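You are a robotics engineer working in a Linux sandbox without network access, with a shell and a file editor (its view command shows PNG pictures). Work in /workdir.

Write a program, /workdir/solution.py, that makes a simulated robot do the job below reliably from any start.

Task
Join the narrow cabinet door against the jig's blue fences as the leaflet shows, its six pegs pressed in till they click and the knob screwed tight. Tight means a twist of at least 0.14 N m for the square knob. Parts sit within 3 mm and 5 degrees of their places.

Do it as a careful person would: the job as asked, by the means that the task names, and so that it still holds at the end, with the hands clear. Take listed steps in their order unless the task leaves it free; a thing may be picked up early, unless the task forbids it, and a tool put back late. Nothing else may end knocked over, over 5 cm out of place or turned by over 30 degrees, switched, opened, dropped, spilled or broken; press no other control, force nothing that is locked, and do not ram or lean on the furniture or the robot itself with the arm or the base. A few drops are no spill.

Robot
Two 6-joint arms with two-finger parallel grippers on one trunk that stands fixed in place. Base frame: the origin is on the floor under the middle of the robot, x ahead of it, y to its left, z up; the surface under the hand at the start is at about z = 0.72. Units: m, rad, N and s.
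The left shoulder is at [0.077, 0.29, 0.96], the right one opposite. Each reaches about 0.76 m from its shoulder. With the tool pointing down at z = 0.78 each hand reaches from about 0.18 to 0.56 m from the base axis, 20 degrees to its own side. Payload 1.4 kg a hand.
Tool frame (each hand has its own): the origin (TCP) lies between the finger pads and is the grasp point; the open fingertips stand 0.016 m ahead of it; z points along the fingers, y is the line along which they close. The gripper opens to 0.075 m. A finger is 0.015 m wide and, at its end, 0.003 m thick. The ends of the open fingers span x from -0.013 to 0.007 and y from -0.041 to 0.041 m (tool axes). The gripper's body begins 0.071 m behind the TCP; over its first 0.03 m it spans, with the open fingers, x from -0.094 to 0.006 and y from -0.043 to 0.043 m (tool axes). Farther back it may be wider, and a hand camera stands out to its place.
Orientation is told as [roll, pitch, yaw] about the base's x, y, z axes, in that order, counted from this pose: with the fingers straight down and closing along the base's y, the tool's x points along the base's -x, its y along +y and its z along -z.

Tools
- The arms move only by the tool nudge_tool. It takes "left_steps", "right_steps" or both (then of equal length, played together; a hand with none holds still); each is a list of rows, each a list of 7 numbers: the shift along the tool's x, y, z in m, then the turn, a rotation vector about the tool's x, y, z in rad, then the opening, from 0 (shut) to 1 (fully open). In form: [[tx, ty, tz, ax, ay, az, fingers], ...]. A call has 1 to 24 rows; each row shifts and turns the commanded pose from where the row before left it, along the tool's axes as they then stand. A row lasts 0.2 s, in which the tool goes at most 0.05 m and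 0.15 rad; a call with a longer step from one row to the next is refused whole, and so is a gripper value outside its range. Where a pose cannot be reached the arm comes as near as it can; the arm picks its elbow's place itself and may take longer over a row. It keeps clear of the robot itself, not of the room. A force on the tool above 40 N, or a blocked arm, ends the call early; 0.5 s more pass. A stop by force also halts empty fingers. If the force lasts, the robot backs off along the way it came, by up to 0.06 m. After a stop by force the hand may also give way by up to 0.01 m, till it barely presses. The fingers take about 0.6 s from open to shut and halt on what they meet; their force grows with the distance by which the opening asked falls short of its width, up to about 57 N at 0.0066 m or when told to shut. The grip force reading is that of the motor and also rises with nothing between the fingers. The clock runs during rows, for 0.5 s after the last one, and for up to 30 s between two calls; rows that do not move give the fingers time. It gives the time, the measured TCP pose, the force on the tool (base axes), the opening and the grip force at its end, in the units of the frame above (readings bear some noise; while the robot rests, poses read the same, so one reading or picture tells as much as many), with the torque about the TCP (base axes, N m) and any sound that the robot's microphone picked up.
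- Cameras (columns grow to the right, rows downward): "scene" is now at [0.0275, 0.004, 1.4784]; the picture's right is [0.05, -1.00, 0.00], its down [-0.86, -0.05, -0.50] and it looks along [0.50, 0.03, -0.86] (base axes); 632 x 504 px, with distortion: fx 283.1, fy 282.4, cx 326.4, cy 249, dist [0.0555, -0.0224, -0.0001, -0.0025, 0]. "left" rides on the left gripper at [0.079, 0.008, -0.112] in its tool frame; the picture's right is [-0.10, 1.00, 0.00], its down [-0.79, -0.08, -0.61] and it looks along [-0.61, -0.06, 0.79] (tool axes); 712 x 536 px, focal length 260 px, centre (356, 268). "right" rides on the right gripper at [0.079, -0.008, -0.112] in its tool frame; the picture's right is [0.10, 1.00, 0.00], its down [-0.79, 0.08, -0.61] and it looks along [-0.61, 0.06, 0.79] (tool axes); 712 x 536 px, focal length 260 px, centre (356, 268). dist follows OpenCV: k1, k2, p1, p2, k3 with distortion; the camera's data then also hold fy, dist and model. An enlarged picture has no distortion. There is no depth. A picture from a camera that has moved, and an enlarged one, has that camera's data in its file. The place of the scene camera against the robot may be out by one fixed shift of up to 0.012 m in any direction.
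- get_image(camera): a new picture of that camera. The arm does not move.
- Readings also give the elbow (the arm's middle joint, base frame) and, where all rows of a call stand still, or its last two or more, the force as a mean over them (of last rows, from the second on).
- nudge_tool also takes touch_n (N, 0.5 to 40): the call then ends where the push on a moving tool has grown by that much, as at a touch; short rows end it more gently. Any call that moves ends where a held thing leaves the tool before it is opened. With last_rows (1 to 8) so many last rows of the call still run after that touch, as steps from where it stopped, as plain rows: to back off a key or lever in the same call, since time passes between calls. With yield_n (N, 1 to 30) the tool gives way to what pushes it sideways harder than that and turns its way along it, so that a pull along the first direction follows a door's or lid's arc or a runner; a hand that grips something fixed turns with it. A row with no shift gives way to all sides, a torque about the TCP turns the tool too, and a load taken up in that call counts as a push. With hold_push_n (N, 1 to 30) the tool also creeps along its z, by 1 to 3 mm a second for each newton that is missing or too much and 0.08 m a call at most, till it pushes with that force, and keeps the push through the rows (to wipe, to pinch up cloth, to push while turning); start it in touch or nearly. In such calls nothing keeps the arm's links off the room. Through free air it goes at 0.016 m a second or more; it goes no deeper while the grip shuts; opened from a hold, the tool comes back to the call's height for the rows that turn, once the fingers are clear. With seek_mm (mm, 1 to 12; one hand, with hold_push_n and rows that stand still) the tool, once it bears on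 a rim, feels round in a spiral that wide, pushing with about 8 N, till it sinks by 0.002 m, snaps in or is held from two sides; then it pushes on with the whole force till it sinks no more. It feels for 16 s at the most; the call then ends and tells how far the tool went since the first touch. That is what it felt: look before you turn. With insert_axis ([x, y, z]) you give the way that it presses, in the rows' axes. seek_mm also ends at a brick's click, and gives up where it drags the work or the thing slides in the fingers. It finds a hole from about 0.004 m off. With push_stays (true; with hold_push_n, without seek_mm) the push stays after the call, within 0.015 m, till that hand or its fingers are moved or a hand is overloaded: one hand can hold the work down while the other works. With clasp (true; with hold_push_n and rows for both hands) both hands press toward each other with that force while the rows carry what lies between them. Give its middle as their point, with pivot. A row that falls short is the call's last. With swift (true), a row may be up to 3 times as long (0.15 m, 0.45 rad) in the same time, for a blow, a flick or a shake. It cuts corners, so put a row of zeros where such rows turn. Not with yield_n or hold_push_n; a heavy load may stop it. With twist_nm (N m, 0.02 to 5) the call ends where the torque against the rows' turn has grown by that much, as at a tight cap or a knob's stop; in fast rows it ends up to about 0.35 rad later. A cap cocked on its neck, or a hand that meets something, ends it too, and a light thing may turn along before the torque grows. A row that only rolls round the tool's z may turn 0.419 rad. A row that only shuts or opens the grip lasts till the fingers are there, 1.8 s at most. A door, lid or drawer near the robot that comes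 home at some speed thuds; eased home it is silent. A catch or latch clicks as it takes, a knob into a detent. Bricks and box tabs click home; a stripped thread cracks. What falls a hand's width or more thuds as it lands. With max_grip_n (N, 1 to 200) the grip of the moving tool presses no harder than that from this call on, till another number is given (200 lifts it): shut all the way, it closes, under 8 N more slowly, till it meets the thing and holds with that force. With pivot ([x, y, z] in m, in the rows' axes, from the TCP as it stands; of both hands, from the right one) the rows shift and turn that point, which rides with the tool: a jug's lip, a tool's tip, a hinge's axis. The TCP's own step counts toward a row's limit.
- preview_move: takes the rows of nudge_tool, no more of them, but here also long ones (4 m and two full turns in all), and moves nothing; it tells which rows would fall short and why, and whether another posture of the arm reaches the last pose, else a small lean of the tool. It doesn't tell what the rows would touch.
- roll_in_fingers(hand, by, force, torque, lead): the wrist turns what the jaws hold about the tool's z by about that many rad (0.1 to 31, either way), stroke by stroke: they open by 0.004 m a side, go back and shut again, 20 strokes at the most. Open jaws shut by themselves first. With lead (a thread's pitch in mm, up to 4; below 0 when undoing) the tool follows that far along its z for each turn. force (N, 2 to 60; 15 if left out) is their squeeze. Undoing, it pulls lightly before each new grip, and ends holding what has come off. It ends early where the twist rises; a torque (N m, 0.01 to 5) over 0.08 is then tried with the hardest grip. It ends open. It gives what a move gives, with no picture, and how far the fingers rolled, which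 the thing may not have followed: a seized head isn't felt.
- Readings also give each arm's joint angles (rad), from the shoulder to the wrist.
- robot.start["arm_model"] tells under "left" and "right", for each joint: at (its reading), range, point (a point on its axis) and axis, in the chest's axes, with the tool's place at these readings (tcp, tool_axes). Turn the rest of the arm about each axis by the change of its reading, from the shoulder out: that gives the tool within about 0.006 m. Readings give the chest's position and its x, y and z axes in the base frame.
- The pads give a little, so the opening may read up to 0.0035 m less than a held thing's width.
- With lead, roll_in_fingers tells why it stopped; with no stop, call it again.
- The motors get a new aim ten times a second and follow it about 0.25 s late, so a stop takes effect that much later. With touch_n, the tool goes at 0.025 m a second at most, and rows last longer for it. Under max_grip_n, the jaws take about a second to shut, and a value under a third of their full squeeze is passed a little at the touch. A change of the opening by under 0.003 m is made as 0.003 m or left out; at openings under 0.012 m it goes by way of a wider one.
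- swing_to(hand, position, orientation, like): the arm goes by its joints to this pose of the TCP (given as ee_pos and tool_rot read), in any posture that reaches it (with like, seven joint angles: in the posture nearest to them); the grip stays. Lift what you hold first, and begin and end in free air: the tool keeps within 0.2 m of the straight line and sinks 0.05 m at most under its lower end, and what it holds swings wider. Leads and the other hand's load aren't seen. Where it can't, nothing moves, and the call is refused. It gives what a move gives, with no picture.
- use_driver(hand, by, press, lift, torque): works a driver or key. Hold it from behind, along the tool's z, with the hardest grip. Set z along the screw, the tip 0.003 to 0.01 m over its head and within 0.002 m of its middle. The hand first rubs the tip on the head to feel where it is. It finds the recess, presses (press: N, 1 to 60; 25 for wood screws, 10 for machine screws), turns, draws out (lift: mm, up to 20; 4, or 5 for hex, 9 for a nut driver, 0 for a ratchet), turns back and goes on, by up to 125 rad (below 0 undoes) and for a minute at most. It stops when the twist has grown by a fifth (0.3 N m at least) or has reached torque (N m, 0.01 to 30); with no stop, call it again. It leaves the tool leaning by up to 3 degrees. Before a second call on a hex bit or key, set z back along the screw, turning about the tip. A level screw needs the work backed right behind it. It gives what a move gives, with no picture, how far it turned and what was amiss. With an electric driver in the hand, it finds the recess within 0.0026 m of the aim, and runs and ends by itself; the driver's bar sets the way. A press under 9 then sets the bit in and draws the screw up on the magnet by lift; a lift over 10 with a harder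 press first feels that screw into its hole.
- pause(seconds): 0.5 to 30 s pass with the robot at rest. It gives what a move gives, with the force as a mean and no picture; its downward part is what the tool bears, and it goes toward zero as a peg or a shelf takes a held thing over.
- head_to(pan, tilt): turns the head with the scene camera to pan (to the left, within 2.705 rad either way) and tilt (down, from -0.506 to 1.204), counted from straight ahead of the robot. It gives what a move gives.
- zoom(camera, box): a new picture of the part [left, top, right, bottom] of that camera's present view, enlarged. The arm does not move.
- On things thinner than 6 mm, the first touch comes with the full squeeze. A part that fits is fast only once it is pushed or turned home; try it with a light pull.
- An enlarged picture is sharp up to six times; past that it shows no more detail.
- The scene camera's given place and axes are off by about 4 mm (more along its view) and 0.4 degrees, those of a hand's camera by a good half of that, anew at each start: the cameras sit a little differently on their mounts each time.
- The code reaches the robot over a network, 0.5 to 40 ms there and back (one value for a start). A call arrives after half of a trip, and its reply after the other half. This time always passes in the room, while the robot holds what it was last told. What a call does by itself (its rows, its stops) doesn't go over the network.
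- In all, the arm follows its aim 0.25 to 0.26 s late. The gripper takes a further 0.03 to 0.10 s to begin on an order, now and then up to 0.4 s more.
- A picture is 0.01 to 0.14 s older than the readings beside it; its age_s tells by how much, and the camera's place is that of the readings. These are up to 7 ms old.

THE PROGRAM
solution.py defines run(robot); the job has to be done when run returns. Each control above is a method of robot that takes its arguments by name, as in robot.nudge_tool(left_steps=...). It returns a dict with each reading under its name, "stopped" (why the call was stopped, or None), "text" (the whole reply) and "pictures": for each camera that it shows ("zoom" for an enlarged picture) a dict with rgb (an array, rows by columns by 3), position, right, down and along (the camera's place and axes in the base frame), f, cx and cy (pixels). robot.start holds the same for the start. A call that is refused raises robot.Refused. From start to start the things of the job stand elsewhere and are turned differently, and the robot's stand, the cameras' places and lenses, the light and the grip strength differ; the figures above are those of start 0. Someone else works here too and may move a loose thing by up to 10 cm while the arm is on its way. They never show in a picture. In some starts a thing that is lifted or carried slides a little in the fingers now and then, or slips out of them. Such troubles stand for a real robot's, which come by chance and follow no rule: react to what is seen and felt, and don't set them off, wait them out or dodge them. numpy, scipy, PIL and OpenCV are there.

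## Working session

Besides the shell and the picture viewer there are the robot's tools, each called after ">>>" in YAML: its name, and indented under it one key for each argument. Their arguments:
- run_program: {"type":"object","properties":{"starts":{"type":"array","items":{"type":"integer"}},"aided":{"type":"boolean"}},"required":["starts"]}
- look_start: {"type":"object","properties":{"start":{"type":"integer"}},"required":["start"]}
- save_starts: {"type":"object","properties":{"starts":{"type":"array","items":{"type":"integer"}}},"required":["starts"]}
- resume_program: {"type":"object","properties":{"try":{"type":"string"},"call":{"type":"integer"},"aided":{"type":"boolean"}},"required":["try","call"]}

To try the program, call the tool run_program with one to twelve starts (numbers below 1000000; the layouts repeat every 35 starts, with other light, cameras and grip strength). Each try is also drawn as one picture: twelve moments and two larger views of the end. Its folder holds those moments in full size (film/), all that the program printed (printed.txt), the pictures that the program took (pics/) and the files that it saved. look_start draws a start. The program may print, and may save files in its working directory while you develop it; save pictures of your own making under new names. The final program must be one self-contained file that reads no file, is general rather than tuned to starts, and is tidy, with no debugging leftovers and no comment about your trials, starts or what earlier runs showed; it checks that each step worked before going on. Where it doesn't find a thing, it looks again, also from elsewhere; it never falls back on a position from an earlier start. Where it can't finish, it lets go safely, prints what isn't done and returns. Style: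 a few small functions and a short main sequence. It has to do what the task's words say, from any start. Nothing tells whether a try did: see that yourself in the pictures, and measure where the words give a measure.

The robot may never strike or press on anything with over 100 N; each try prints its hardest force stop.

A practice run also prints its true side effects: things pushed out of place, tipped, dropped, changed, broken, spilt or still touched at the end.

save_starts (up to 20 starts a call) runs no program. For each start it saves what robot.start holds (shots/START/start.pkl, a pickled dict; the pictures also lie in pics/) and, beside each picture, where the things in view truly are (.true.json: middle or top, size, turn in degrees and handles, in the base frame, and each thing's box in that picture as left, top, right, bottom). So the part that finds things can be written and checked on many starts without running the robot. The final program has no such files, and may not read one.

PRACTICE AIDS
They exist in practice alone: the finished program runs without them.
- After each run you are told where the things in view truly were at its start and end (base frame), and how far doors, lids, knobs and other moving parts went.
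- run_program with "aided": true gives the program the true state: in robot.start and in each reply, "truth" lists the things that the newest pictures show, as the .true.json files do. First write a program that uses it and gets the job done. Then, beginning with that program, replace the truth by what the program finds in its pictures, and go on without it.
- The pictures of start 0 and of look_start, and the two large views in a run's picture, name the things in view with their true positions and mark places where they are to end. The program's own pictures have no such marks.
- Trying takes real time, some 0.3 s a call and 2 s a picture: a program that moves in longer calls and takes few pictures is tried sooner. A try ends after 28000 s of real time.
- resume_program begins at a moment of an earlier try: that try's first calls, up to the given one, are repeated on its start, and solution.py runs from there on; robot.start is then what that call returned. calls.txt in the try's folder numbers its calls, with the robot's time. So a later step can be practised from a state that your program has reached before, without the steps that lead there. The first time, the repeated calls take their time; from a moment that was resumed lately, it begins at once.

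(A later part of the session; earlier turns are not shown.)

```bash
cd /workdir && wc -l src/*.py && cat src/00_head.py src/10_shapes.py
```

```text
    95 src/00_head.py
   135 src/10_shapes.py
   207 src/20_fit.py
   303 src/30_find.py
   299 src/40_arm.py
   274 src/50_bench.py
   380 src/60_carry.py
   136 src/70_frame.py
    92 src/80_pegs.py
    79 src/85_knob.py
    42 src/89_work.py
    28 src/90_main.py
  2070 total
"""Join the narrow cabinet door on its jig: frame, six pegs, knob.

The head camera finds the things; the hand cameras, matched against edge models of the things, tell where the
soft arms truly are.  Lengths are in m and angles in rad, except in the shapes, which are given in mm.
"""
import contextlib
import functools
import itertools
from collections import Counter, namedtuple

import cv2
import numpy as np
from scipy.linalg import block_diag
from scipy.ndimage import maximum_filter
from scipy.spatial import ConvexHull
from scipy.spatial.transform import Rotation

TABLE = 0.72
BOARD = TABLE + 0.012
DOOR_TOP = BOARD + 0.019
UP = np.array([0.0, 0.0, 1.0])
FINGERS_DOWN = np.diag([-1.0, 1.0, -1.0])
RANDOM = np.random.default_rng(0)
DEG = np.pi / 180


class Trouble(Exception):
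    """A step did not work out."""


# ---------------------------------------------------------------- poses

def turn(vector):
    """The matrix of a rotation vector; like the other functions here, it takes one or many."""
    vector = np.asarray(vector, float)
    return Rotation.from_rotvec(vector.reshape(-1, 3)).as_matrix().reshape(*vector.shape, 3)


def pose(place=(0, 0, 0), axes=np.eye(3)):
    T = np.zeros((*np.broadcast_shapes(np.shape(place)[:-1], np.shape(axes)[:-2]), 4, 4))
    T[..., :3, :3], T[..., :3, 3], T[..., 3, 3] = axes, place, 1
    return T


def flat(x, y, z=0.0, yaw=0.0):
    return pose((x, y, z), turn((0, 0, yaw)))


def on_side(height, angle=np.pi / 2):
    return pose((0, 0, height), turn((0, -angle, 0)))


def inverse(T):
    return np.linalg.inv(T)


def apply(T, points):
    origin = T[:3, 3] if T.ndim == 2 else T[..., None, :3, 3]
    return np.asarray(points, float) @ T[..., :3, :3].swapaxes(-1, -2) + origin


def shifted(T, by):
    return pose(T[..., :3, 3] + by, T[..., :3, :3])


def twisted(T, twist):
    """T shifted by twist[:3] and turned about its own origin by twist[3:], both in the outer axes."""
    return pose(T[..., :3, 3] + twist[..., :3], turn(twist[..., 3:]) @ T[..., :3, :3])


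def twist_to(start, end):
    change = end[..., :3, :3] @ start[..., :3, :3].swapaxes(-1, -2)
    vector = Rotation.from_matrix(change.reshape(-1, 3, 3)).as_rotvec().reshape(change.shape[:-1])
    return np.concatenate([end[..., :3, 3] - start[..., :3, 3], vector], -1)


def heading(T):
    return np.arctan2(T[..., 1, 0], T[..., 0, 0])


def lies_flat(T):
    return T[2, 2] > 0.9995


def wrap(angle, period=2 * np.pi):
    return (angle + period / 2) % period - period / 2


def norm(v):
    return np.linalg.norm(v, axis=-1)


def tool_axes(yaw, tilt, roll=0.0):
    """Fingers down, rolled about themselves, pointed ahead by tilt (the camera sinks) and turned to yaw."""
    return turn((0, 0, yaw)) @ turn((0, -tilt, 0)) @ turn((0, 0, roll)) @ FINGERS_DOWN

# ---------------------------------------------------------------- shapes

def box(x0, x1, y0, y1, z0, z1):
    return np.array(list(itertools.product((x0, x1), (y0, y1), (z0, z1))), float)


def slab(half_x, half_y, z0, z1):
    return box(-half_x, half_x, -half_y, half_y, z0, z1)


def ring(radius, z, x=0.0, y=0.0, corners=16):
    a = np.linspace(0, 2 * np.pi, corners + 1)
    return np.c_[x + radius * np.cos(a), y + radius * np.sin(a), np.full(len(a), z)]


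def lathe(*profile):
    return np.vstack([ring(radius, z, corners=20)[1:] for radius, z in profile])


class Shape:
    """Convex solids and lines drawn on them, with points along every edge that a picture may show."""

    def __init__(self, solids, lines=(), holes=(), step=2.0, floor=-np.inf):
        self.planes, self.holes, edges = [], np.reshape(holes, (-1, 3)) / 1000, []
        for corners in solids:
            hull = ConvexHull(corners)
            self.planes.append(np.unique(hull.equations.round(5), axis=0) * (1, 1, 1, 0.001))
            faces = hull.equations[:, :3]
            for i, k in itertools.product(range(len(faces)), range(3)):
                j = hull.neighbors[i, k]
                if j > i and faces[i] @ faces[j] < 0.9995:
                    edges.append((*corners[np.delete(hull.simplices[i], k)], faces[i], faces[j]))
        for line in [*lines, *(ring(3.3, z, x, y) for x, y, z in holes)]:
            edges += [(a, b, UP, -UP) for a, b in zip(line, line[1:])]
        samples = []
        for a, b, one, other in edges:
            count = max(1, round(norm(b - a) / step))
            samples += [((a + (b - a) * (k + 0.5) / count) / 1000, (b - a) / norm(b - a), one, other) for k in range(count)]
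        samples = np.array(samples)
        self.skin = samples[np.unique((samples[:, 0] * 500 / step).round(), axis=0, return_index=True)[1], 0]
        self.points, self.tangents, self.one, self.other = samples[samples[:, 0, 2] > floor].transpose(1, 0, 2)
        self.gaps = step / 1000 / (np.arange(len(self.points)) * 0.618034 % 1 + 0.001)
        self.creases = (self.one * self.other).sum(1) < 0.85
        self.solids = [corners / 1000 for corners in solids]
        self.radius = norm(self.points).max()
        corners = np.vstack([self.points, *self.solids])
        self.bounds = corners.min(0), corners.max(0)

    def outline(self, eye):
        """Which points lie on a crease or on the silhouette, seen from the eye."""
        rays = eye - self.points
        one, other = (rays * self.one).sum(1) > 0, (rays * self.other).sum(1) > 0
        return (one != other) | (self.creases & one)

    def hides(self, points, eye):
        hidden = np.zeros(len(points), bool)
        for planes in self.planes:
            near = points @ planes[:, :3].T + planes[:, 3] + 2e-4
            rise = planes[:, :3] @ eye + planes[:, 3] + 2e-4 - near
            t = -near / np.where(np.abs(rise) < 1e-12, 1e-12, rise)
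            hidden |= np.where(rise < 0, t, 0).max(1).clip(0) < np.where(rise >= 0, t, 1).min(1).clip(max=1)
        return hidden

    def distance(self, points):
        """A lower bound on how far the points are from the shape; below zero inside."""
        return np.min([(points @ planes[:, :3].T + planes[:, 3]).max(-1) for planes in self.planes], 0)


RAIL_SOLIDS = [slab(23, 20, 0, 19), np.vstack([slab(41.5, 14, 6.2, 12.8), slab(45.2, 10.4, 7.6, 11.4)])]
RAIL_HOLES = [ring(3.3, 12.8, x) for x in (-35, 35)]
LEANING = pose(axes=turn((0, 27 * DEG, 0)))
LEAFLET_LINES = [apply(LEANING, [(0, y, 10), (0, y, 271)]) for y in range(-200, 201, 100)] + [
    apply(LEANING, [(0, -200, z), (0, 200, z)]) for z in (10, 97, 184)]
SHAPES = {
    "leaflet": Shape([apply(LEANING, box(0, 1, -211, 211, 0, 297))], LEAFLET_LINES, step=8),
    "jig": Shape([box(-165, 20, -350, 24, 0, 12), box(0, 20, -350, 24, 12, 24.3), box(-165, 0, 0, 24, 12, 24.3)],
                 [ring(4, 24.3, x, y) for x, y in ((11, 13), (11, -165), (11, -335), (-144.5, 13))], step=4),
    "stile": Shape([slab(21, 165, 0, 19)], holes=[(-9, y, 19) for y in (-145, 0, 145)], step=3, floor=0),
    "rail": Shape(RAIL_SOLIDS, RAIL_HOLES, floor=0),
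    "knob rail": Shape(RAIL_SOLIDS + [lathe((2.4, 19), (2.4, 29.8), (1.4, 31.2))], RAIL_HOLES, floor=0),
    "panel": Shape([slab(22.5, 52, 0, 9), np.vstack([slab(27, 52, 6.3, 12.7), slab(29, 50, 7.8, 11.3)]),
                    np.vstack([slab(19, 47.6, 12.7, 12.7), slab(11.6, 39.7, 18.7, 19)])], floor=0),
    "knob": Shape([np.vstack([slab(14.9, 13.7, 16.8, 23.9), slab(13.7, 14.9, 16.8, 23.9), slab(13.7, 13.7, 15.6, 25.1)]),
                   lathe((10.1, 0), (10.1, 2.1), (5.7, 5.3)), lathe((5.7, 5.3), (5.7, 15.6))], step=1.5),
    "holder": Shape([slab(45, 66, 0, 18)], holes=[(x, y, 18) for x in (-25, 25) for y in (-46, 0, 46)], step=3, floor=0),
    "peg": Shape([lathe((7, -5), (7, 3.3), (6.2, 4.4), (3, 5)), lathe((1.7, -17), (3, -14.6), (3, -5))], step=1),
}


class Thing:
    def __init__(self, kind, T, shape=None):
        self.kind, self.pose, self.shape = kind, T, shape or SHAPES[kind]
        self.match = 0.0

    @property
    def place(self):
        return self.pose[:3, 3]


def clearance(poses, points, room, things):
    """For each pose, the least gap between the points that ride on it and the things; up to 3 cm."""
    gaps = np.full(len(poses), 0.03)
    for thing in things:
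        relative = inverse(thing.pose) @ poses
        near = np.flatnonzero(thing.shape.distance(relative[:, :3, 3]) < norm(points).max() + 0.06)
        spots = apply(relative[near], points)
        rooms = np.broadcast_to(room, spots.shape[:2])
        low, high = thing.shape.bounds
        rows, columns = np.nonzero(np.maximum(low - spots, spots - high).max(-1) - rooms < 0.03)
        np.minimum.at(gaps, near[rows], thing.shape.distance(spots[rows, columns]) - rooms[rows, columns])
    return gaps


def block(kind, *bounds):
    return Thing(kind, np.eye(4), Shape([box(*np.multiply(bounds, 1000))], step=500))


TABLE_TOP = block("table", -1, 2, -2, 2, 0, TABLE)
FINGER = Shape([np.vstack([box(-6, 6.5, -0.5, 3.8, 16.5, 16.5), box(-24, 7, -0.5, 7, -6, -6)]),
                np.vstack([box(-24, 7, -0.5, 7, -6, -6), box(-75, 8, -0.5, 30, -62, -62)])])
TIP_OUTLINE = np.array([(6.1, 43.3, -6), (5.5, 40.7, 14.6), (5.5, 39.6, 16), (5.5, 37.5, 14.9), (-5.2, 37.5, 14.5),
                        (-23.2, 37.5, -6)])
OPEN_TIPS = Shape([], [TIP_OUTLINE, TIP_OUTLINE * (1, -1, 1)], step=0.6)
TRUNK = Thing("trunk", np.eye(4), Shape([box(-100, 152, -500, 500, 900, 930)], step=100))
LEAFLET_STAND = Shape([np.array([(x, y, z) for x, z in ((0, 0), (135, 265), (200, 0)) for y in (-211.0, 211.0)])], step=100)
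PALM = Shape([box(-96, 9, -62, 62, -200, -56)])


def gripper_things(tool, width):
    """The fingers and the palm, as things that hide others."""
    mirror = np.diag([1.0, -1, 1, 1])
    return [Thing("palm", tool, PALM)] + [Thing("finger", tool @ side @ pose((0, width / 2, 0)), FINGER)
                                          for side in (np.eye(4), mirror)]
```

```bash
cd /workdir && cat src/20_fit.py src/30_find.py
```

```text
# ---------------------------------------------------------------- matching shapes to pictures

GLARE = np.log(200 + 40)


def facing_of(normals):
    return np.round(np.arctan2(normals[..., 1], normals[..., 0]) * 8 / np.pi).astype(int) % 8


def gradients(tone):
    """The slope of the colour that changes most, and for eight directions whether it faces about that way."""
    dx, dy = (cv2.Sobel(tone, cv2.CV_32F, *order) / 8 for order in ((1, 0), (0, 1)))
    channel = (dx ** 2 + dy ** 2).argmax(2)[..., None]
    dx, dy = (np.take_along_axis(d, channel, 2)[..., 0] for d in (dx, dy))
    angle = np.arctan2(dy, dx)
    return dx, dy, [np.abs(wrap(angle - k * np.pi / 8, np.pi)) < 0.36 for k in range(8)]


class Picture:
    def __init__(self, data):
        self.rgb, self.f, self.centre = data["rgb"], data["f"], np.array([data["cx"], data["cy"]])
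        self.size = np.array(self.rgb.shape[1::-1])
        self.told = pose(data["position"],
                         Rotation.from_matrix(np.c_[data["right"], data["down"], data["along"]]).as_matrix())
        self.tone = cv2.GaussianBlur(np.log(self.rgb.astype(np.float32) + 40), (0, 0), 0.9)

    def distances(self):
        """For each of eight directions, how many pixels it is to the next edge that faces about that way."""
        dx, dy, facing = gradients(self.tone)
        edges = cv2.Canny(np.int16(dx * 8000), np.int16(dy * 8000), 120, 240, L2gradient=True) > 0
        return np.array([cv2.distanceTransform(np.uint8(~(edges & way)), cv2.DIST_L2, 3) for way in facing])

    def pixels(self, camera, points):
        seen = apply(inverse(camera), points)
        return seen[..., :2] / seen[..., 2:].clip(0.005) * self.f + self.centre

    def within(self, pixels, margin=3):
        return ((pixels > margin) & (pixels < self.size - 1 - margin)).all(-1)

    def find_edges(self, pixels, normals, reach):
        """How far along its normal each pixel lies from the likeliest edge, how strong that is, and if glare may hide it."""
        steps = np.arange(-reach - 2.0, reach + 3)
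        line = pixels[:, None] + normals[:, None] * steps[:, None]
        along = normals[:, None, ::-1] * (1, -1)
        profile = sum(cv2.remap(self.tone, (line + along * k).astype(np.float32), None, cv2.INTER_LINEAR,
                                borderMode=cv2.BORDER_REPLICATE) for k in (-1.5, 0, 1.5)) / 3
        slope = norm(profile[:, 2:] - profile[:, :-2]) / 2
        before, here, after = slope[:, :-2], slope[:, 1:-1], slope[:, 2:]
        merit = np.sqrt(here) * (here > before) * (here >= after) * np.exp(-0.8 * (steps[2:-2] / reach) ** 2)
        best = np.arange(len(pixels)), merit.argmax(1)
        bend = np.minimum(before[best] - 2 * here[best] + after[best], -1e-9)
        offset = steps[2:-2][best[1]] + ((before[best] - after[best]) / bend / 2).clip(-1, 1)
        return offset, here[best] * (merit[best] > 0), profile[:, np.abs(steps) < 2].min((1, 2)) > GLARE


def spread(*sigmas):
    """A square root of a twist's covariance, without the directions that are fixed."""
    return np.diag(sigmas)[:, np.array(sigmas) > 0]


def sliding(shift, angle):
    return spread(shift, shift, 0, 0, 0, angle)


def tumbling(thing, shift):
    """A spread in all six ways, each of which moves the thing's corners by about this much."""
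    half = np.ptp(thing.shape.bounds, axis=0) / 2
    return block_diag(shift * np.eye(3), thing.pose[:3, :3] * shift / np.sqrt(half @ half - half ** 2))


FIXED = np.zeros((6, 0))


class Fit:
    """Moves a camera and some things, each within its spread, till their edges lie on those in the pictures.

    The camera sits at `mount` on a carrier; `loose` pairs things with spreads; `cover` only hides edges.  The
    things of the `group` may besides move as one, within the spread `play`.
    """

    def __init__(self, pictures, carrier, mount, doubt, loose, cover=(), group=(), play=FIXED):
        self.pictures, self.mount, self.cover, self.group = pictures, mount, list(cover), list(group)
        self.things = [thing for thing, _ in loose]
        self.starts = [carrier] + [thing.pose for thing in self.things]
        roots = block_diag(doubt, play, *[root for _, root in loose])
        doubt, self.play, *roots = roots.reshape(len(loose) + 2, 6, -1)
        self.roots = [doubt] + [root + self.shared(thing) for root, thing in zip(roots, self.things)]
        self.guess = np.zeros(doubt.shape[1])
        self.information = np.eye(doubt.shape[1])
        self.matches, self.overall, self.contrast = [0.0] * len(self.things), 0.0, 0.0

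    def shared(self, thing):
        """The spread that the thing has from its group."""
        if thing not in self.group:
            return 0.0
        lever = thing.place - np.mean([member.place for member in self.group], 0)
        return np.vstack([self.play[:3] + np.cross(self.play[3:].T, lever).T, self.play[3:]])

    def poses(self):
        return [twisted(T, root @ self.guess) for T, root in zip(self.starts, self.roots)]

    def move_group(self):
        for thing, T in [(thing, twisted(thing.pose, self.shared(thing) @ self.guess)) for thing in self.group]:
            thing.pose = T

    def visible(self):
        carrier, *poses = self.poses()
        eye = (carrier @ self.mount)[:3, 3]
        blockers = [(t.shape, T) for t, T in zip(self.things, poses)] + [(t.shape, t.pose) for t in self.cover]
        result = []
        for thing, T in zip(self.things, poses):
            chosen = np.flatnonzero(thing.shape.outline(apply(inverse(T), eye)))
            sight = (T[:3, 3] - eye) / norm(T[:3, 3] - eye)
            for shape, at in blockers:
                if norm(np.cross(at[:3, 3] - eye, sight)) < shape.radius + 2 * thing.shape.radius:
                    back = inverse(at)
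                    chosen = chosen[~shape.hides(apply(back @ T, thing.shape.points[chosen]), apply(back, eye))]
            result.append(chosen)
        return result

    def project(self, picture, visible):
        """Pixels, normals, sizes of a mm in pixels, owners and derivatives by the guess of the edge points."""
        carrier, *poses = self.poses()
        camera, parts = carrier @ self.mount, []
        for k, (thing, T, chosen) in enumerate(zip(self.things, poses, visible)):
            points = apply(T, thing.shape.points[chosen])
            seen = apply(inverse(camera), points)
            depth = seen[:, 2:].clip(0.005)
            by_place = (camera[:3, :2].T - (seen[:, :2] / depth)[..., None] * camera[:3, 2]) * (picture.f / depth)[..., None]
            tangents = np.einsum("nij,nj->ni", by_place, thing.shape.tangents[chosen] @ T[:3, :3].T)
            slope = 0
            for index, origin, sign in ((0, carrier, -1), (k + 1, T, 1)):
                by_turn = np.cross((points - origin[:3, 3])[:, None], by_place)
                slope = slope + sign * np.concatenate([by_place, by_turn], 2) @ self.roots[index]
            pixels = picture.pixels(camera, points)
            keep = picture.within(pixels) & (seen[:, 2] > 0.02) & (norm(tangents) * thing.shape.gaps[chosen] > 3)
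            normals = tangents[:, ::-1] * (1, -1) / norm(tangents).clip(1e-9)[:, None]
            parts.append([a[keep] for a in (pixels, normals, picture.f / depth[:, 0] / 1000, np.full(len(keep), k), slope)])
        return [np.concatenate(column) for column in zip(*parts)]

    def search(self, tries=1000):
        """Annealed random search over the whole spread, in the first picture."""
        picture = self.pictures[0]
        pixels, normals, _, owner, slope = self.project(picture, self.visible())
        if len(pixels) < 10:
            return self
        share = np.bincount(owner)[owner] ** -0.5
        some = RANDOM.choice(len(pixels), min(300, len(pixels)), replace=False, p=share / share.sum())
        pixels, normals, slope = pixels[some], normals[some], slope[some]
        facing, distances = facing_of(normals), picture.distances
        across = np.einsum("ni,nik->nk", normals, slope)
        stiffness = across.T @ across / len(across)
        guesses = RANDOM.normal(size=(tries, len(self.guess))) * 1.3
        guesses[0] = self.guess
        for blur in np.geomspace(max(3.0, np.trace(stiffness) ** 0.5 / 2.5), 2, 9):
            moved = pixels + ((guesses - self.guess) @ slope.reshape(-1, len(self.guess)).T).reshape(tries, -1, 2)
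            column, row = moved.clip(0, picture.size - 1).round().astype(int).transpose(2, 0, 1)
            closeness = np.exp(-0.5 * (distances[facing, row, column] / blur) ** 2).mean(1)
            score = 70 * closeness - 0.5 * (guesses ** 2).sum(1)
            best = guesses[score.argmax()]
            odds = np.exp((score - score.max()) / 2.5)
            step = np.linalg.cholesky(np.linalg.inv(4 * np.eye(len(best)) + 1.5 * stiffness / blur ** 2))
            guesses = guesses[RANDOM.choice(tries, tries, p=odds / odds.sum())] + RANDOM.normal(size=guesses.shape) @ step.T
            guesses[0] = best
        self.guess = best
        return self

    def refine(self, reaches=(7, 5, 4, 3, 3)):
        """Robust least squares on the nearest edges; also tells how much of each thing lies on an edge."""
        for count, reach in enumerate(reaches):
            if count % 2 == 0:
                visible = self.visible()
            rows = []
            for picture in self.pictures:
                pixels, normals, scale, owner, slope = self.project(picture, visible)
                if len(pixels):
                    rows.append((*picture.find_edges(pixels, normals, reach), np.hypot(0.5, 0.15 * scale), owner,
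                                 np.einsum("ni,nik->nk", normals, slope)))
            if not rows:
                return self
            offset, strength, glare, noise, owner, slope = (np.concatenate(column) for column in zip(*rows))
            trust = ((strength - 0.012) / 0.025).clip(0, 1)
            change = np.zeros_like(self.guess)
            for _ in range(4):
                miss = offset - slope @ change
                weight = trust / (noise ** 2 + miss ** 2 * (3 / reach) ** 2) / 6
                self.information = np.eye(len(change)) + slope.T @ (slope * weight[:, None])
                change = np.linalg.solve(self.information, slope.T @ (weight * offset) - self.guess)
            self.guess = self.guess + change
        on_edge = (strength > 0.018) & (np.abs(offset - slope @ change) < 2 * noise)
        due = np.where(glare & ~on_edge, 0.3, 1)
        self.matches = [on_edge[owner == k].sum() / max(20, due[owner == k].sum()) for k in range(len(self.things))]
        self.overall, self.contrast = on_edge.sum() / max(60, due.sum()), np.median(strength)
        return self

    def keep(self):
        """Gives the things their fitted poses and returns the carrier's."""
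        carrier, *poses = self.poses()
        for thing, T, match in zip(self.things, poses, self.matches):
            thing.pose, thing.match = T, match
        return carrier

    def kept(self):
        self.keep()
        return self.things[0]

# ---------------------------------------------------------------- finding things with the head camera

REGION = box(0.17, 0.83, -0.6, 0.6, TABLE, TABLE + 0.03)
CELL, MARGIN, FALLEN = 0.0025, 160, 0.019
GOOD_MATCH = {"panel": 0.53, "knob": 0.53}


def mosaic(tiles):
    """Enlarged pictures from one place, joined into one picture."""
    f = np.mean([tile["f"] for tile in tiles])
    corners = [((0, 0), tile["rgb"].shape[1::-1]) - np.array([tile["cx"], tile["cy"]]) for tile in tiles]
    corners = np.vstack([c * f / tile["f"] for c, tile in zip(corners, tiles)])
    centre, size = -corners.min(0), tuple(int(n) for n in np.ptp(corners, axis=0))
    total, weight = 0, 1e-6
    for tile in tiles:
        scale = f / tile["f"]
        warp = np.c_[scale * np.eye(2), centre - scale * np.array([tile["cx"], tile["cy"]])]
        inner = np.pad(np.ones(np.array(tile["rgb"].shape[:2]) - 6, np.uint8), 3)
        share = cv2.warpAffine(cv2.distanceTransform(inner, cv2.DIST_L1, 3).clip(0, 12), warp, size)[..., None]
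        total = total + share * cv2.warpAffine(tile["rgb"], warp, size, flags=cv2.INTER_CUBIC)
        weight = weight + share
    return Picture({**tiles[0], "rgb": np.uint8(total / weight), "f": f, "cx": centre[0], "cy": centre[1]})


class Overview:
    """A picture of the table from high up, and the search for things in it."""

    def __init__(self, picture, camera, cover, left=1.0):
        self.picture, self.camera, self.cover, self.left, self.maps = picture, camera, list(cover), left, {}
        self.xs, self.ys = (np.arange(REGION[0, k] - 0.03, REGION[-1, k], CELL / 2) for k in (0, 1))

    def open_view(self):
        """Which pixels no cover takes up."""
        mask = np.uint8(self.picture.rgb.any(2))
        for thing in self.cover:
            for solid in thing.shape.solids:
                corners = self.picture.pixels(self.camera, apply(thing.pose, solid))
                cv2.fillConvexPoly(mask, cv2.convexHull(np.int32(corners.clip(-9999, 9999))), 0)
        return cv2.erode(mask, np.ones((5, 5)))

    def from_above(self, image, height):
        points = np.stack(np.broadcast_arrays(self.xs, self.ys[:, None], TABLE + height), -1)
        return cv2.remap(image, self.picture.pixels(self.camera, points).astype(np.float32), None, cv2.INTER_LINEAR)

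    def edge_map(self, height):
        """Seen from straight above at this height: how near each cell is to an edge, for eight directions."""
        if height not in self.maps:
            dx, dy, facing = gradients(self.from_above(self.picture.tone, height))
            strength = ((np.hypot(dx, dy) - 0.012) / 0.04).clip(0, 1)
            near = np.array([cv2.blur(cv2.dilate(strength * way, np.ones((3, 3))), (3, 3)) for way in facing])
            near = np.where(self.from_above(self.open_view, height), near, 0.2)
            self.maps[height] = np.pad(np.uint16(100 * near[:, ::2, ::2]), ((0, 0), (MARGIN, MARGIN), (MARGIN, MARGIN)))
        return self.maps[height]

    def candidates(self, kind, count):
        """The poses on the table in which the outer edges of the shape's upper faces lie best on edges."""
        shape = SHAPES[kind]
        beside = (shape.points[:, None] + ring(0.0025, 0, corners=4)[:4]) * (1, 1, 0)
        rims = np.all([shape.distance(beside + z * UP) > 0 for z in (0.0095, 0.018)], 0)
        upper = np.maximum(shape.one[:, 2], shape.other[:, 2]) > 0.99
        sides = [np.flatnonzero(upper & rim) for rim in rims.T]
        sides = np.array([side[np.linspace(0, len(side) - 1, 16).astype(int)] for side in sides])
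        heights = np.array([0.0125, 0.019, 0.0245])[np.digitize(shape.points[sides, 2], (0.016, 0.022))]
        rows, columns = len(self.ys[::2]), len(self.xs[::2])
        best, best_yaw = np.zeros((rows, columns)), np.zeros((rows, columns))
        limit = {"jig": 0.2, "knob": np.pi / 4}.get(kind, np.pi / 2)
        for yaw in np.arange(-limit, limit, 0.0035 / shape.radius):
            offsets = np.round(apply(flat(0, 0, 0, yaw), shape.points[sides])[..., :2] / CELL).astype(int) + MARGIN
            facing = facing_of(apply(flat(0, 0, 0, yaw + np.pi / 2), shape.tangents[sides]))
            score = np.prod([sum((self.edge_map(height)[k, j:j + rows, i:i + columns] for (i, j), k, height in zip(*side)), 100)
                             for side in zip(offsets, facing, heights)], 0, float)
            best_yaw[score > best] = yaw
            best = np.maximum(best, score)
        for _ in range(count):
            j, i = np.unravel_index(best.argmax(), best.shape)
            cv2.circle(best, (int(i), int(j)), 7, 0, -1)
            yield flat(self.xs[2 * i], self.ys[2 * j], TABLE, best_yaw[j, i])

    def fit(self, kind, T, root, doubt=FIXED, more_cover=()):
        return Fit([self.picture], self.camera, np.eye(4), doubt, [(Thing(kind, T), root)], [*self.cover, *more_cover])

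    def find_jig(self):
        """Finds the jig and, by its known size, the true height and tilt of the camera."""
        fits = [self.fit("jig", T, sliding(0.008, 0.015), spread(0, 0, 0.008, 0.006, 0.006, 0)).search().refine()
                for T in self.candidates("jig", 4)]
        fit = max(fits, key=lambda fit: fit.matches[0])
        self.camera, self.maps = fit.keep(), {}
        return fit.things[0]

    def find_leaflet(self, jig):
        fits = [self.fit("leaflet", jig.pose @ flat(x, y), sliding(0.025, 0.12)).search().refine()
                for x in (0.07, 0.11, 0.15) for y in (-0.21, -0.16, -0.11)]
        return max(fits, key=lambda fit: fit.matches[0]).kept()

    def find_parts(self, wanted, known):
        """The best matches, as many of each kind as wanted, that overlap neither each other nor known things."""
        options, eye = [], self.camera[:3, 3]
        for kind in set(wanted):
            root = sliding(0.002, 0.002 / SHAPES[kind].radius)
            for T in self.candidates(kind, wanted.count(kind) + len(known) + 7):
                ray = T[:3, 3] + 0.016 * UP - eye
                ground = min(BOARD, ground_under(ray_at(eye, ray, BOARD + 0.016), known))
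                T = pose(ray_at(eye, ray, ground + 0.016) - 0.016 * UP, T[:3, :3])
                options += [self.fit(kind, T @ flat(0, 0, 0, yaw), root).refine().kept()
                            for yaw in ((0, np.pi) if kind == "stile" else (0,))]
        found = []
        for thing in sorted(options, key=lambda t: -t.match * t.shape.radius ** 0.15):
            if thing.kind.endswith("rail") and (thing.kind == "knob rail") != self.has_stud(thing):
                continue
            if (thing.match > GOOD_MATCH.get(thing.kind, 0.67) and [t.kind for t in found].count(thing.kind) < wanted.count(thing.kind)
                    and thing.place[1] < self.left and not any(overlap(thing, other) for other in found + known)):
                found.append(thing)
        return found

    def traced(self, thing):
        """Where the thing's visible edges lie in the map at the fallen things' height: direction, row and column."""
        chosen = Fit([], self.camera, np.eye(4), FIXED, [(thing, FIXED)]).visible()[0]
        points, ends = (self.on_map(thing, thing.shape.points[chosen] + k * thing.shape.tangents[chosen]) for k in (0, 0.001))
        return np.c_[facing_of(np.cross(ends - points, UP)), np.round(points[:, 1::-1]).astype(int)]

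    def on_map(self, thing, points):
        eye = self.camera[:3, 3]
        return (ray_at(eye, apply(thing.pose, points) - eye, TABLE + FALLEN) - (self.xs[0], self.ys[0], 0)) / CELL + MARGIN

    def clues(self, known):
        """Maps of the edges that no known thing explains, and a last one of where the colour is the door's."""
        edges = self.edge_map(FALLEN)
        explained = np.zeros(edges.shape, bool)
        for thing in known:
            explained[tuple(self.traced(thing).clip(0, np.array(edges.shape) - 1).T)] = True
        pale = self.from_above(((0.25 - norm(self.hue - np.float32((0.04, 0.07)))) / 0.12).clip(0, 1), FALLEN)[::2, ::2]
        edges = np.where(maximum_filter(explained, 3, mode="wrap"), edges.clip(max=20), edges)
        return np.vstack([edges, np.pad(np.uint16(100 * pale), MARGIN)[None]])

    def signs(self, thing):
        """The cells of those maps in which the thing shows: sixty for its edges, the others for its face."""
        edges, points = self.traced(thing), thing.shape.points
        face = self.on_map(thing, points[np.abs(points[:, 2] - 0.019) < 0.0005] * (0.5, 0.85, 1))
        face = np.c_[np.full(len(face), 8), np.round(face[:, 1::-1]).astype(int)]
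        counts = (60, 0 if thing.kind == "knob" else 20)
        return np.vstack([cells[np.linspace(0, len(cells) - 1, n).astype(int)] for cells, n in zip((edges, face), counts)])

    def covers_board(self, part):
        return self.clues([])[tuple(self.signs(part)[60:].T)].mean() > 70

    def find_fallen(self, kind, places, rivals, known):
        """The best match, if any is good, for a thing that has come to rest near one of the places in any way."""
        clues, guesses = self.clues(known), []
        for place, axes in itertools.product(places, fallen_axes(kind)):
            middle = np.r_[place[:2].clip(REGION[0, :2], REGION[-1, :2]), TABLE + FALLEN]
            T = pose(middle - axes @ np.mean(SHAPES[kind].bounds, 0), axes)
            scores = sum(clues[k, j - 50:j + 50, i - 50:i + 50] for k, j, i in self.signs(Thing(kind, T)))
            j, i = np.unravel_index(scores.argmax(), scores.shape)
            guesses.append((int(scores.max()), shifted(T, (CELL * (i - 50), CELL * (j - 50), 0))))
        things = rivals + [self.rested(Thing(kind, T @ flat(0, 0, 0, np.pi * (kind == "stile") * count)), known)
                           for count, (_, T) in enumerate(sorted(guesses, key=lambda guess: -guess[0])[:24])]
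        merits = [thing.match + clues[tuple(self.signs(thing).T)].mean() / 100 + 0.06 * lies_flat(thing.pose) for thing in things]
        debug("fallen", self, list(zip(merits, things)))
        return [things[np.argmax(merits)]] if max(merits) > 1.15 else []

    def rested(self, thing, known):
        """The thing fitted in all six ways, so that it still rests on something."""
        for shift in (0.003, 0.0015, 0.0003):
            fit = self.fit(thing.kind, self.settled(thing, known), tumbling(thing, shift), more_cover=known)
            thing = fit.search(400).refine().kept()
        level = flat(*thing.place[:2], min(BOARD, ground_under(thing.place, known)), heading(thing.pose))
        if thing.pose[2, 2] > 0.998 and abs(level[2, 3] - thing.place[2]) < 0.003:
            return self.fit(thing.kind, level, sliding(0.001, 0.001 / thing.shape.radius), more_cover=known).refine().kept()
        return thing

    def settled(self, thing, known):
        """The thing's pose, moved along the line of sight till it rests on something."""
        sight = (thing.place - self.camera[:3, 3]) / norm(thing.place - self.camera[:3, 3])
        poses = shifted(thing.pose, np.outer(np.arange(-0.05, 0.05, 0.001), sight))
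        sunk = clearance(poses, thing.shape.skin, 0.0, [*known, TABLE_TOP]) < -0.0012
        return poses[max(0, np.r_[sunk, True].argmax() - 2)]

    def still_there(self, thing, things):
        """Whether the thing lies about where it did; its pose is then made exact."""
        others = [other for other in things if other is not thing]
        fit = self.fit(thing.kind, thing.pose, sliding(0.002, 0.002 / thing.shape.radius), more_cover=others).search().refine()
        thing.pose = fit.poses()[1]
        return fit.matches[0] > GOOD_MATCH.get(thing.kind, 0.67)

    def has_stud(self, rail):
        spots = apply(rail.pose, np.vstack([ring(radius, z) for radius in (0.5, 1.5, 3) for z in (19, 23, 27)]) / 1000)
        pixels = self.picture.pixels(self.camera, spots).astype(np.float32)
        tones = cv2.remap(self.picture.tone, pixels[None], None, cv2.INTER_LINEAR)[0]
        return np.ptp(tones, axis=0).max() > 0.25

    def hue(self):
        """Red over green and green over blue, judged against the grey table."""
        tone = np.log(cv2.GaussianBlur(self.picture.rgb.astype(np.float32), (0, 0), 0.8) + 8)
        hue = tone[..., :2] - tone[..., 1:]
        return hue - np.median(hue[(norm(hue) < 0.25) & (self.open_view > 0)], 0)

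    def table_edge(self, start, outward):
        """Where the grey of the table, or the view of it, ends on the way outward from the start."""
        across = np.cross(UP, outward) * np.linspace(-0.14, 0.14, 40)[:, None]
        line = start + np.outer(np.arange(0, 0.35, 0.002), outward)
        pixels = self.picture.pixels(self.camera, line[:, None] + across).astype(np.float32)
        other = np.where(self.open_view, self.hue.sum(2) > 0.17, 1).astype(np.float32)
        off = cv2.remap(other, pixels, None, cv2.INTER_NEAREST, borderValue=1).mean(1) > 0.8
        return line[np.r_[off[:-1], True].argmax()]

    def walnut(self):
        """How much each pixel has the pegs' colour."""
        hue = self.hue
        return ((hue[..., 0] - 0.7 * np.abs(hue[..., 1] - 0.5 * hue[..., 0]) - 0.04) / 0.13).clip(0, 1) * self.open_view

    def blobs(self, distance):
        """How much each pixel is the middle of a walnut spot as large as a peg's head at this distance."""
        size = 0.007 * self.picture.f / distance
        return size, cv2.GaussianBlur(self.walnut, (0, 0), 0.5 * size) - cv2.GaussianBlur(self.walnut, (0, 0), 1.6 * size)

    def find_pegs(self, count, known):
        (size, blobs), found = self.blobs(self.camera[2, 3] - TABLE), []
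        for _ in range(count + 20):
            row, column = np.unravel_index(blobs.argmax(), blobs.shape)
            if blobs[row, column] < 0.2:
                break
            cv2.circle(blobs, (int(column), int(row)), int(1.8 * size), 0, -1)
            peg = self.peg_at(np.array([column, row]), known)
            if peg.match > 0.64 and peg.place[1] < self.left and all(norm(peg.place - other.place) > 0.011 for other in found + known):
                found.append(peg)
        return sorted(found, key=lambda peg: -peg.match)[:count]

    def peg_near(self, place, known):
        size, blobs = self.blobs(norm(place - self.camera[:3, 3]))
        pixels = np.stack(np.indices(blobs.shape)[::-1], -1)
        blobs = blobs * np.exp(-(norm(pixels - self.picture.pixels(self.camera, place)) / size / 2) ** 2)
        return self.peg_at(pixels[np.unravel_index(blobs.argmax(), blobs.shape)], known)

    def peg_at(self, pixel, known):
        """The peg that best explains the colour and the edges around this pixel; a knot in the wood has no sharp outline."""
        options = map(self.walnut_likeness, peg_poses(self.camera[:3, 3], self.ray(pixel), known))
        pegs = []
        for likeness, T in sorted(options, key=lambda pair: -pair[0])[:3]:
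            fit = self.fit("peg", T, sliding(0.0015, 0.1), more_cover=known).search(150).refine((3, 3, 2))
            pegs.append(fit.kept())
            pegs[-1].match = 0.6 * likeness + 0.4 * fit.matches[0] - 0.2 * (T[2, 3] > BOARD + 0.01 and fit.contrast < 0.11)
        return max(pegs, key=lambda peg: peg.match)

    def ray(self, pixel):
        return self.camera[:3, :3] @ np.r_[(pixel - self.picture.centre) / self.picture.f, 1]

    def walnut_likeness(self, T):
        """How well the outline of a peg near this pose covers the colour, and the pose shifted to fit best."""
        solids = SHAPES["peg"].solids[:1 if T[2, 2] > 0.9 else 2]
        middle = self.picture.pixels(self.camera, T[:3, 3])
        scale = norm(T[:3, 3] - self.camera[:3, 3]) / self.picture.f / 0.0004
        outline = np.zeros((100, 100), np.float32)
        for solid in solids:
            corners = (self.picture.pixels(self.camera, apply(T, solid)) - middle) * scale + 49.5
            cv2.fillConvexPoly(outline, cv2.convexHull(np.int32(corners.round())), 1)
        patch = cv2.warpAffine(self.walnut, np.c_[scale * np.eye(2), 59.5 - scale * middle], (120, 120))
        _, likeness, _, corner = cv2.minMaxLoc(cv2.matchTemplate(patch, outline, cv2.TM_CCOEFF_NORMED))
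        likeness -= 2 * max(0.0, patch.mean() - 0.25)
        likeness -= 0.25 * (T[2, 3] > BOARD + 0.01 and T[2, 2] < 0.9)
        ray = self.ray(middle + (np.array(corner) - 10) / scale)
        return likeness, pose(ray_at(self.camera[:3, 3], ray, T[2, 3]), T[:3, :3])


def fallen_axes(kind):
    """The ways in which a part may lean on something, or the knob may topple."""
    if kind == "knob":
        return [turn(yaw * DEG * UP) @ turn((0, lean * DEG, 0)) for lean in (0, 73, 180) for yaw in range(0, 360, 10)]
    size = np.ptp(SHAPES[kind].bounds, axis=0)
    leans = [turn((a / size[1], b / size[0], 0)) for a, b in itertools.product(np.arange(-2, 3) * 0.013, repeat=2)]
    return [turn(yaw * UP) @ lean for lean in leans for yaw in np.arange(0, np.pi, 0.004 / SHAPES[kind].radius)]


def ray_at(eye, ray, height):
    return eye + ray * (height - eye[2]) / ray[..., 2:]


def ground_under(place, things):
    """The height of the highest surface at this place."""
    line = np.c_[np.tile(place[:2], (40, 1)), TABLE + 0.001 * np.arange(40) + 0.0005]
    inside = np.any([thing.shape.distance(apply(inverse(thing.pose), line)) < 0 for thing in things], 0)
    return line[inside, 2].max(initial=TABLE - 0.0005) + 0.0005


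def peg_poses(eye, ray, known):
    """How a peg that is seen along this ray may rest: lying, on its head, or in a hole of the holder."""
    ground = ground_under(ray_at(eye, ray, TABLE + 0.007), known)
    ground = ground_under(ray_at(eye, ray, ground + 0.007), known)
    for yaw in np.arange(24) * 15 * DEG:
        yield flat(*ray_at(eye, ray, ground + 0.007), yaw) @ on_side(0.0)
    yield pose(ray_at(eye, ray, ground + 0.005), FINGERS_DOWN)
    for thing in known:
        for hole in apply(thing.pose, thing.shape.holes):
            if norm(np.cross(hole + 0.006 * UP - eye, ray)) < 0.008 * norm(ray):
                yield pose(hole + 0.005 * UP)


def overlap(one, other):
    inner = [apply(inverse(b.pose) @ a.pose, a.shape.skin * 0.85 + a.shape.skin.mean(0) * 0.15) for a, b in ((one, other), (other, one))]
    return min(other.shape.distance(inner[0]).min(), one.shape.distance(inner[1]).min()) < -0.001
```

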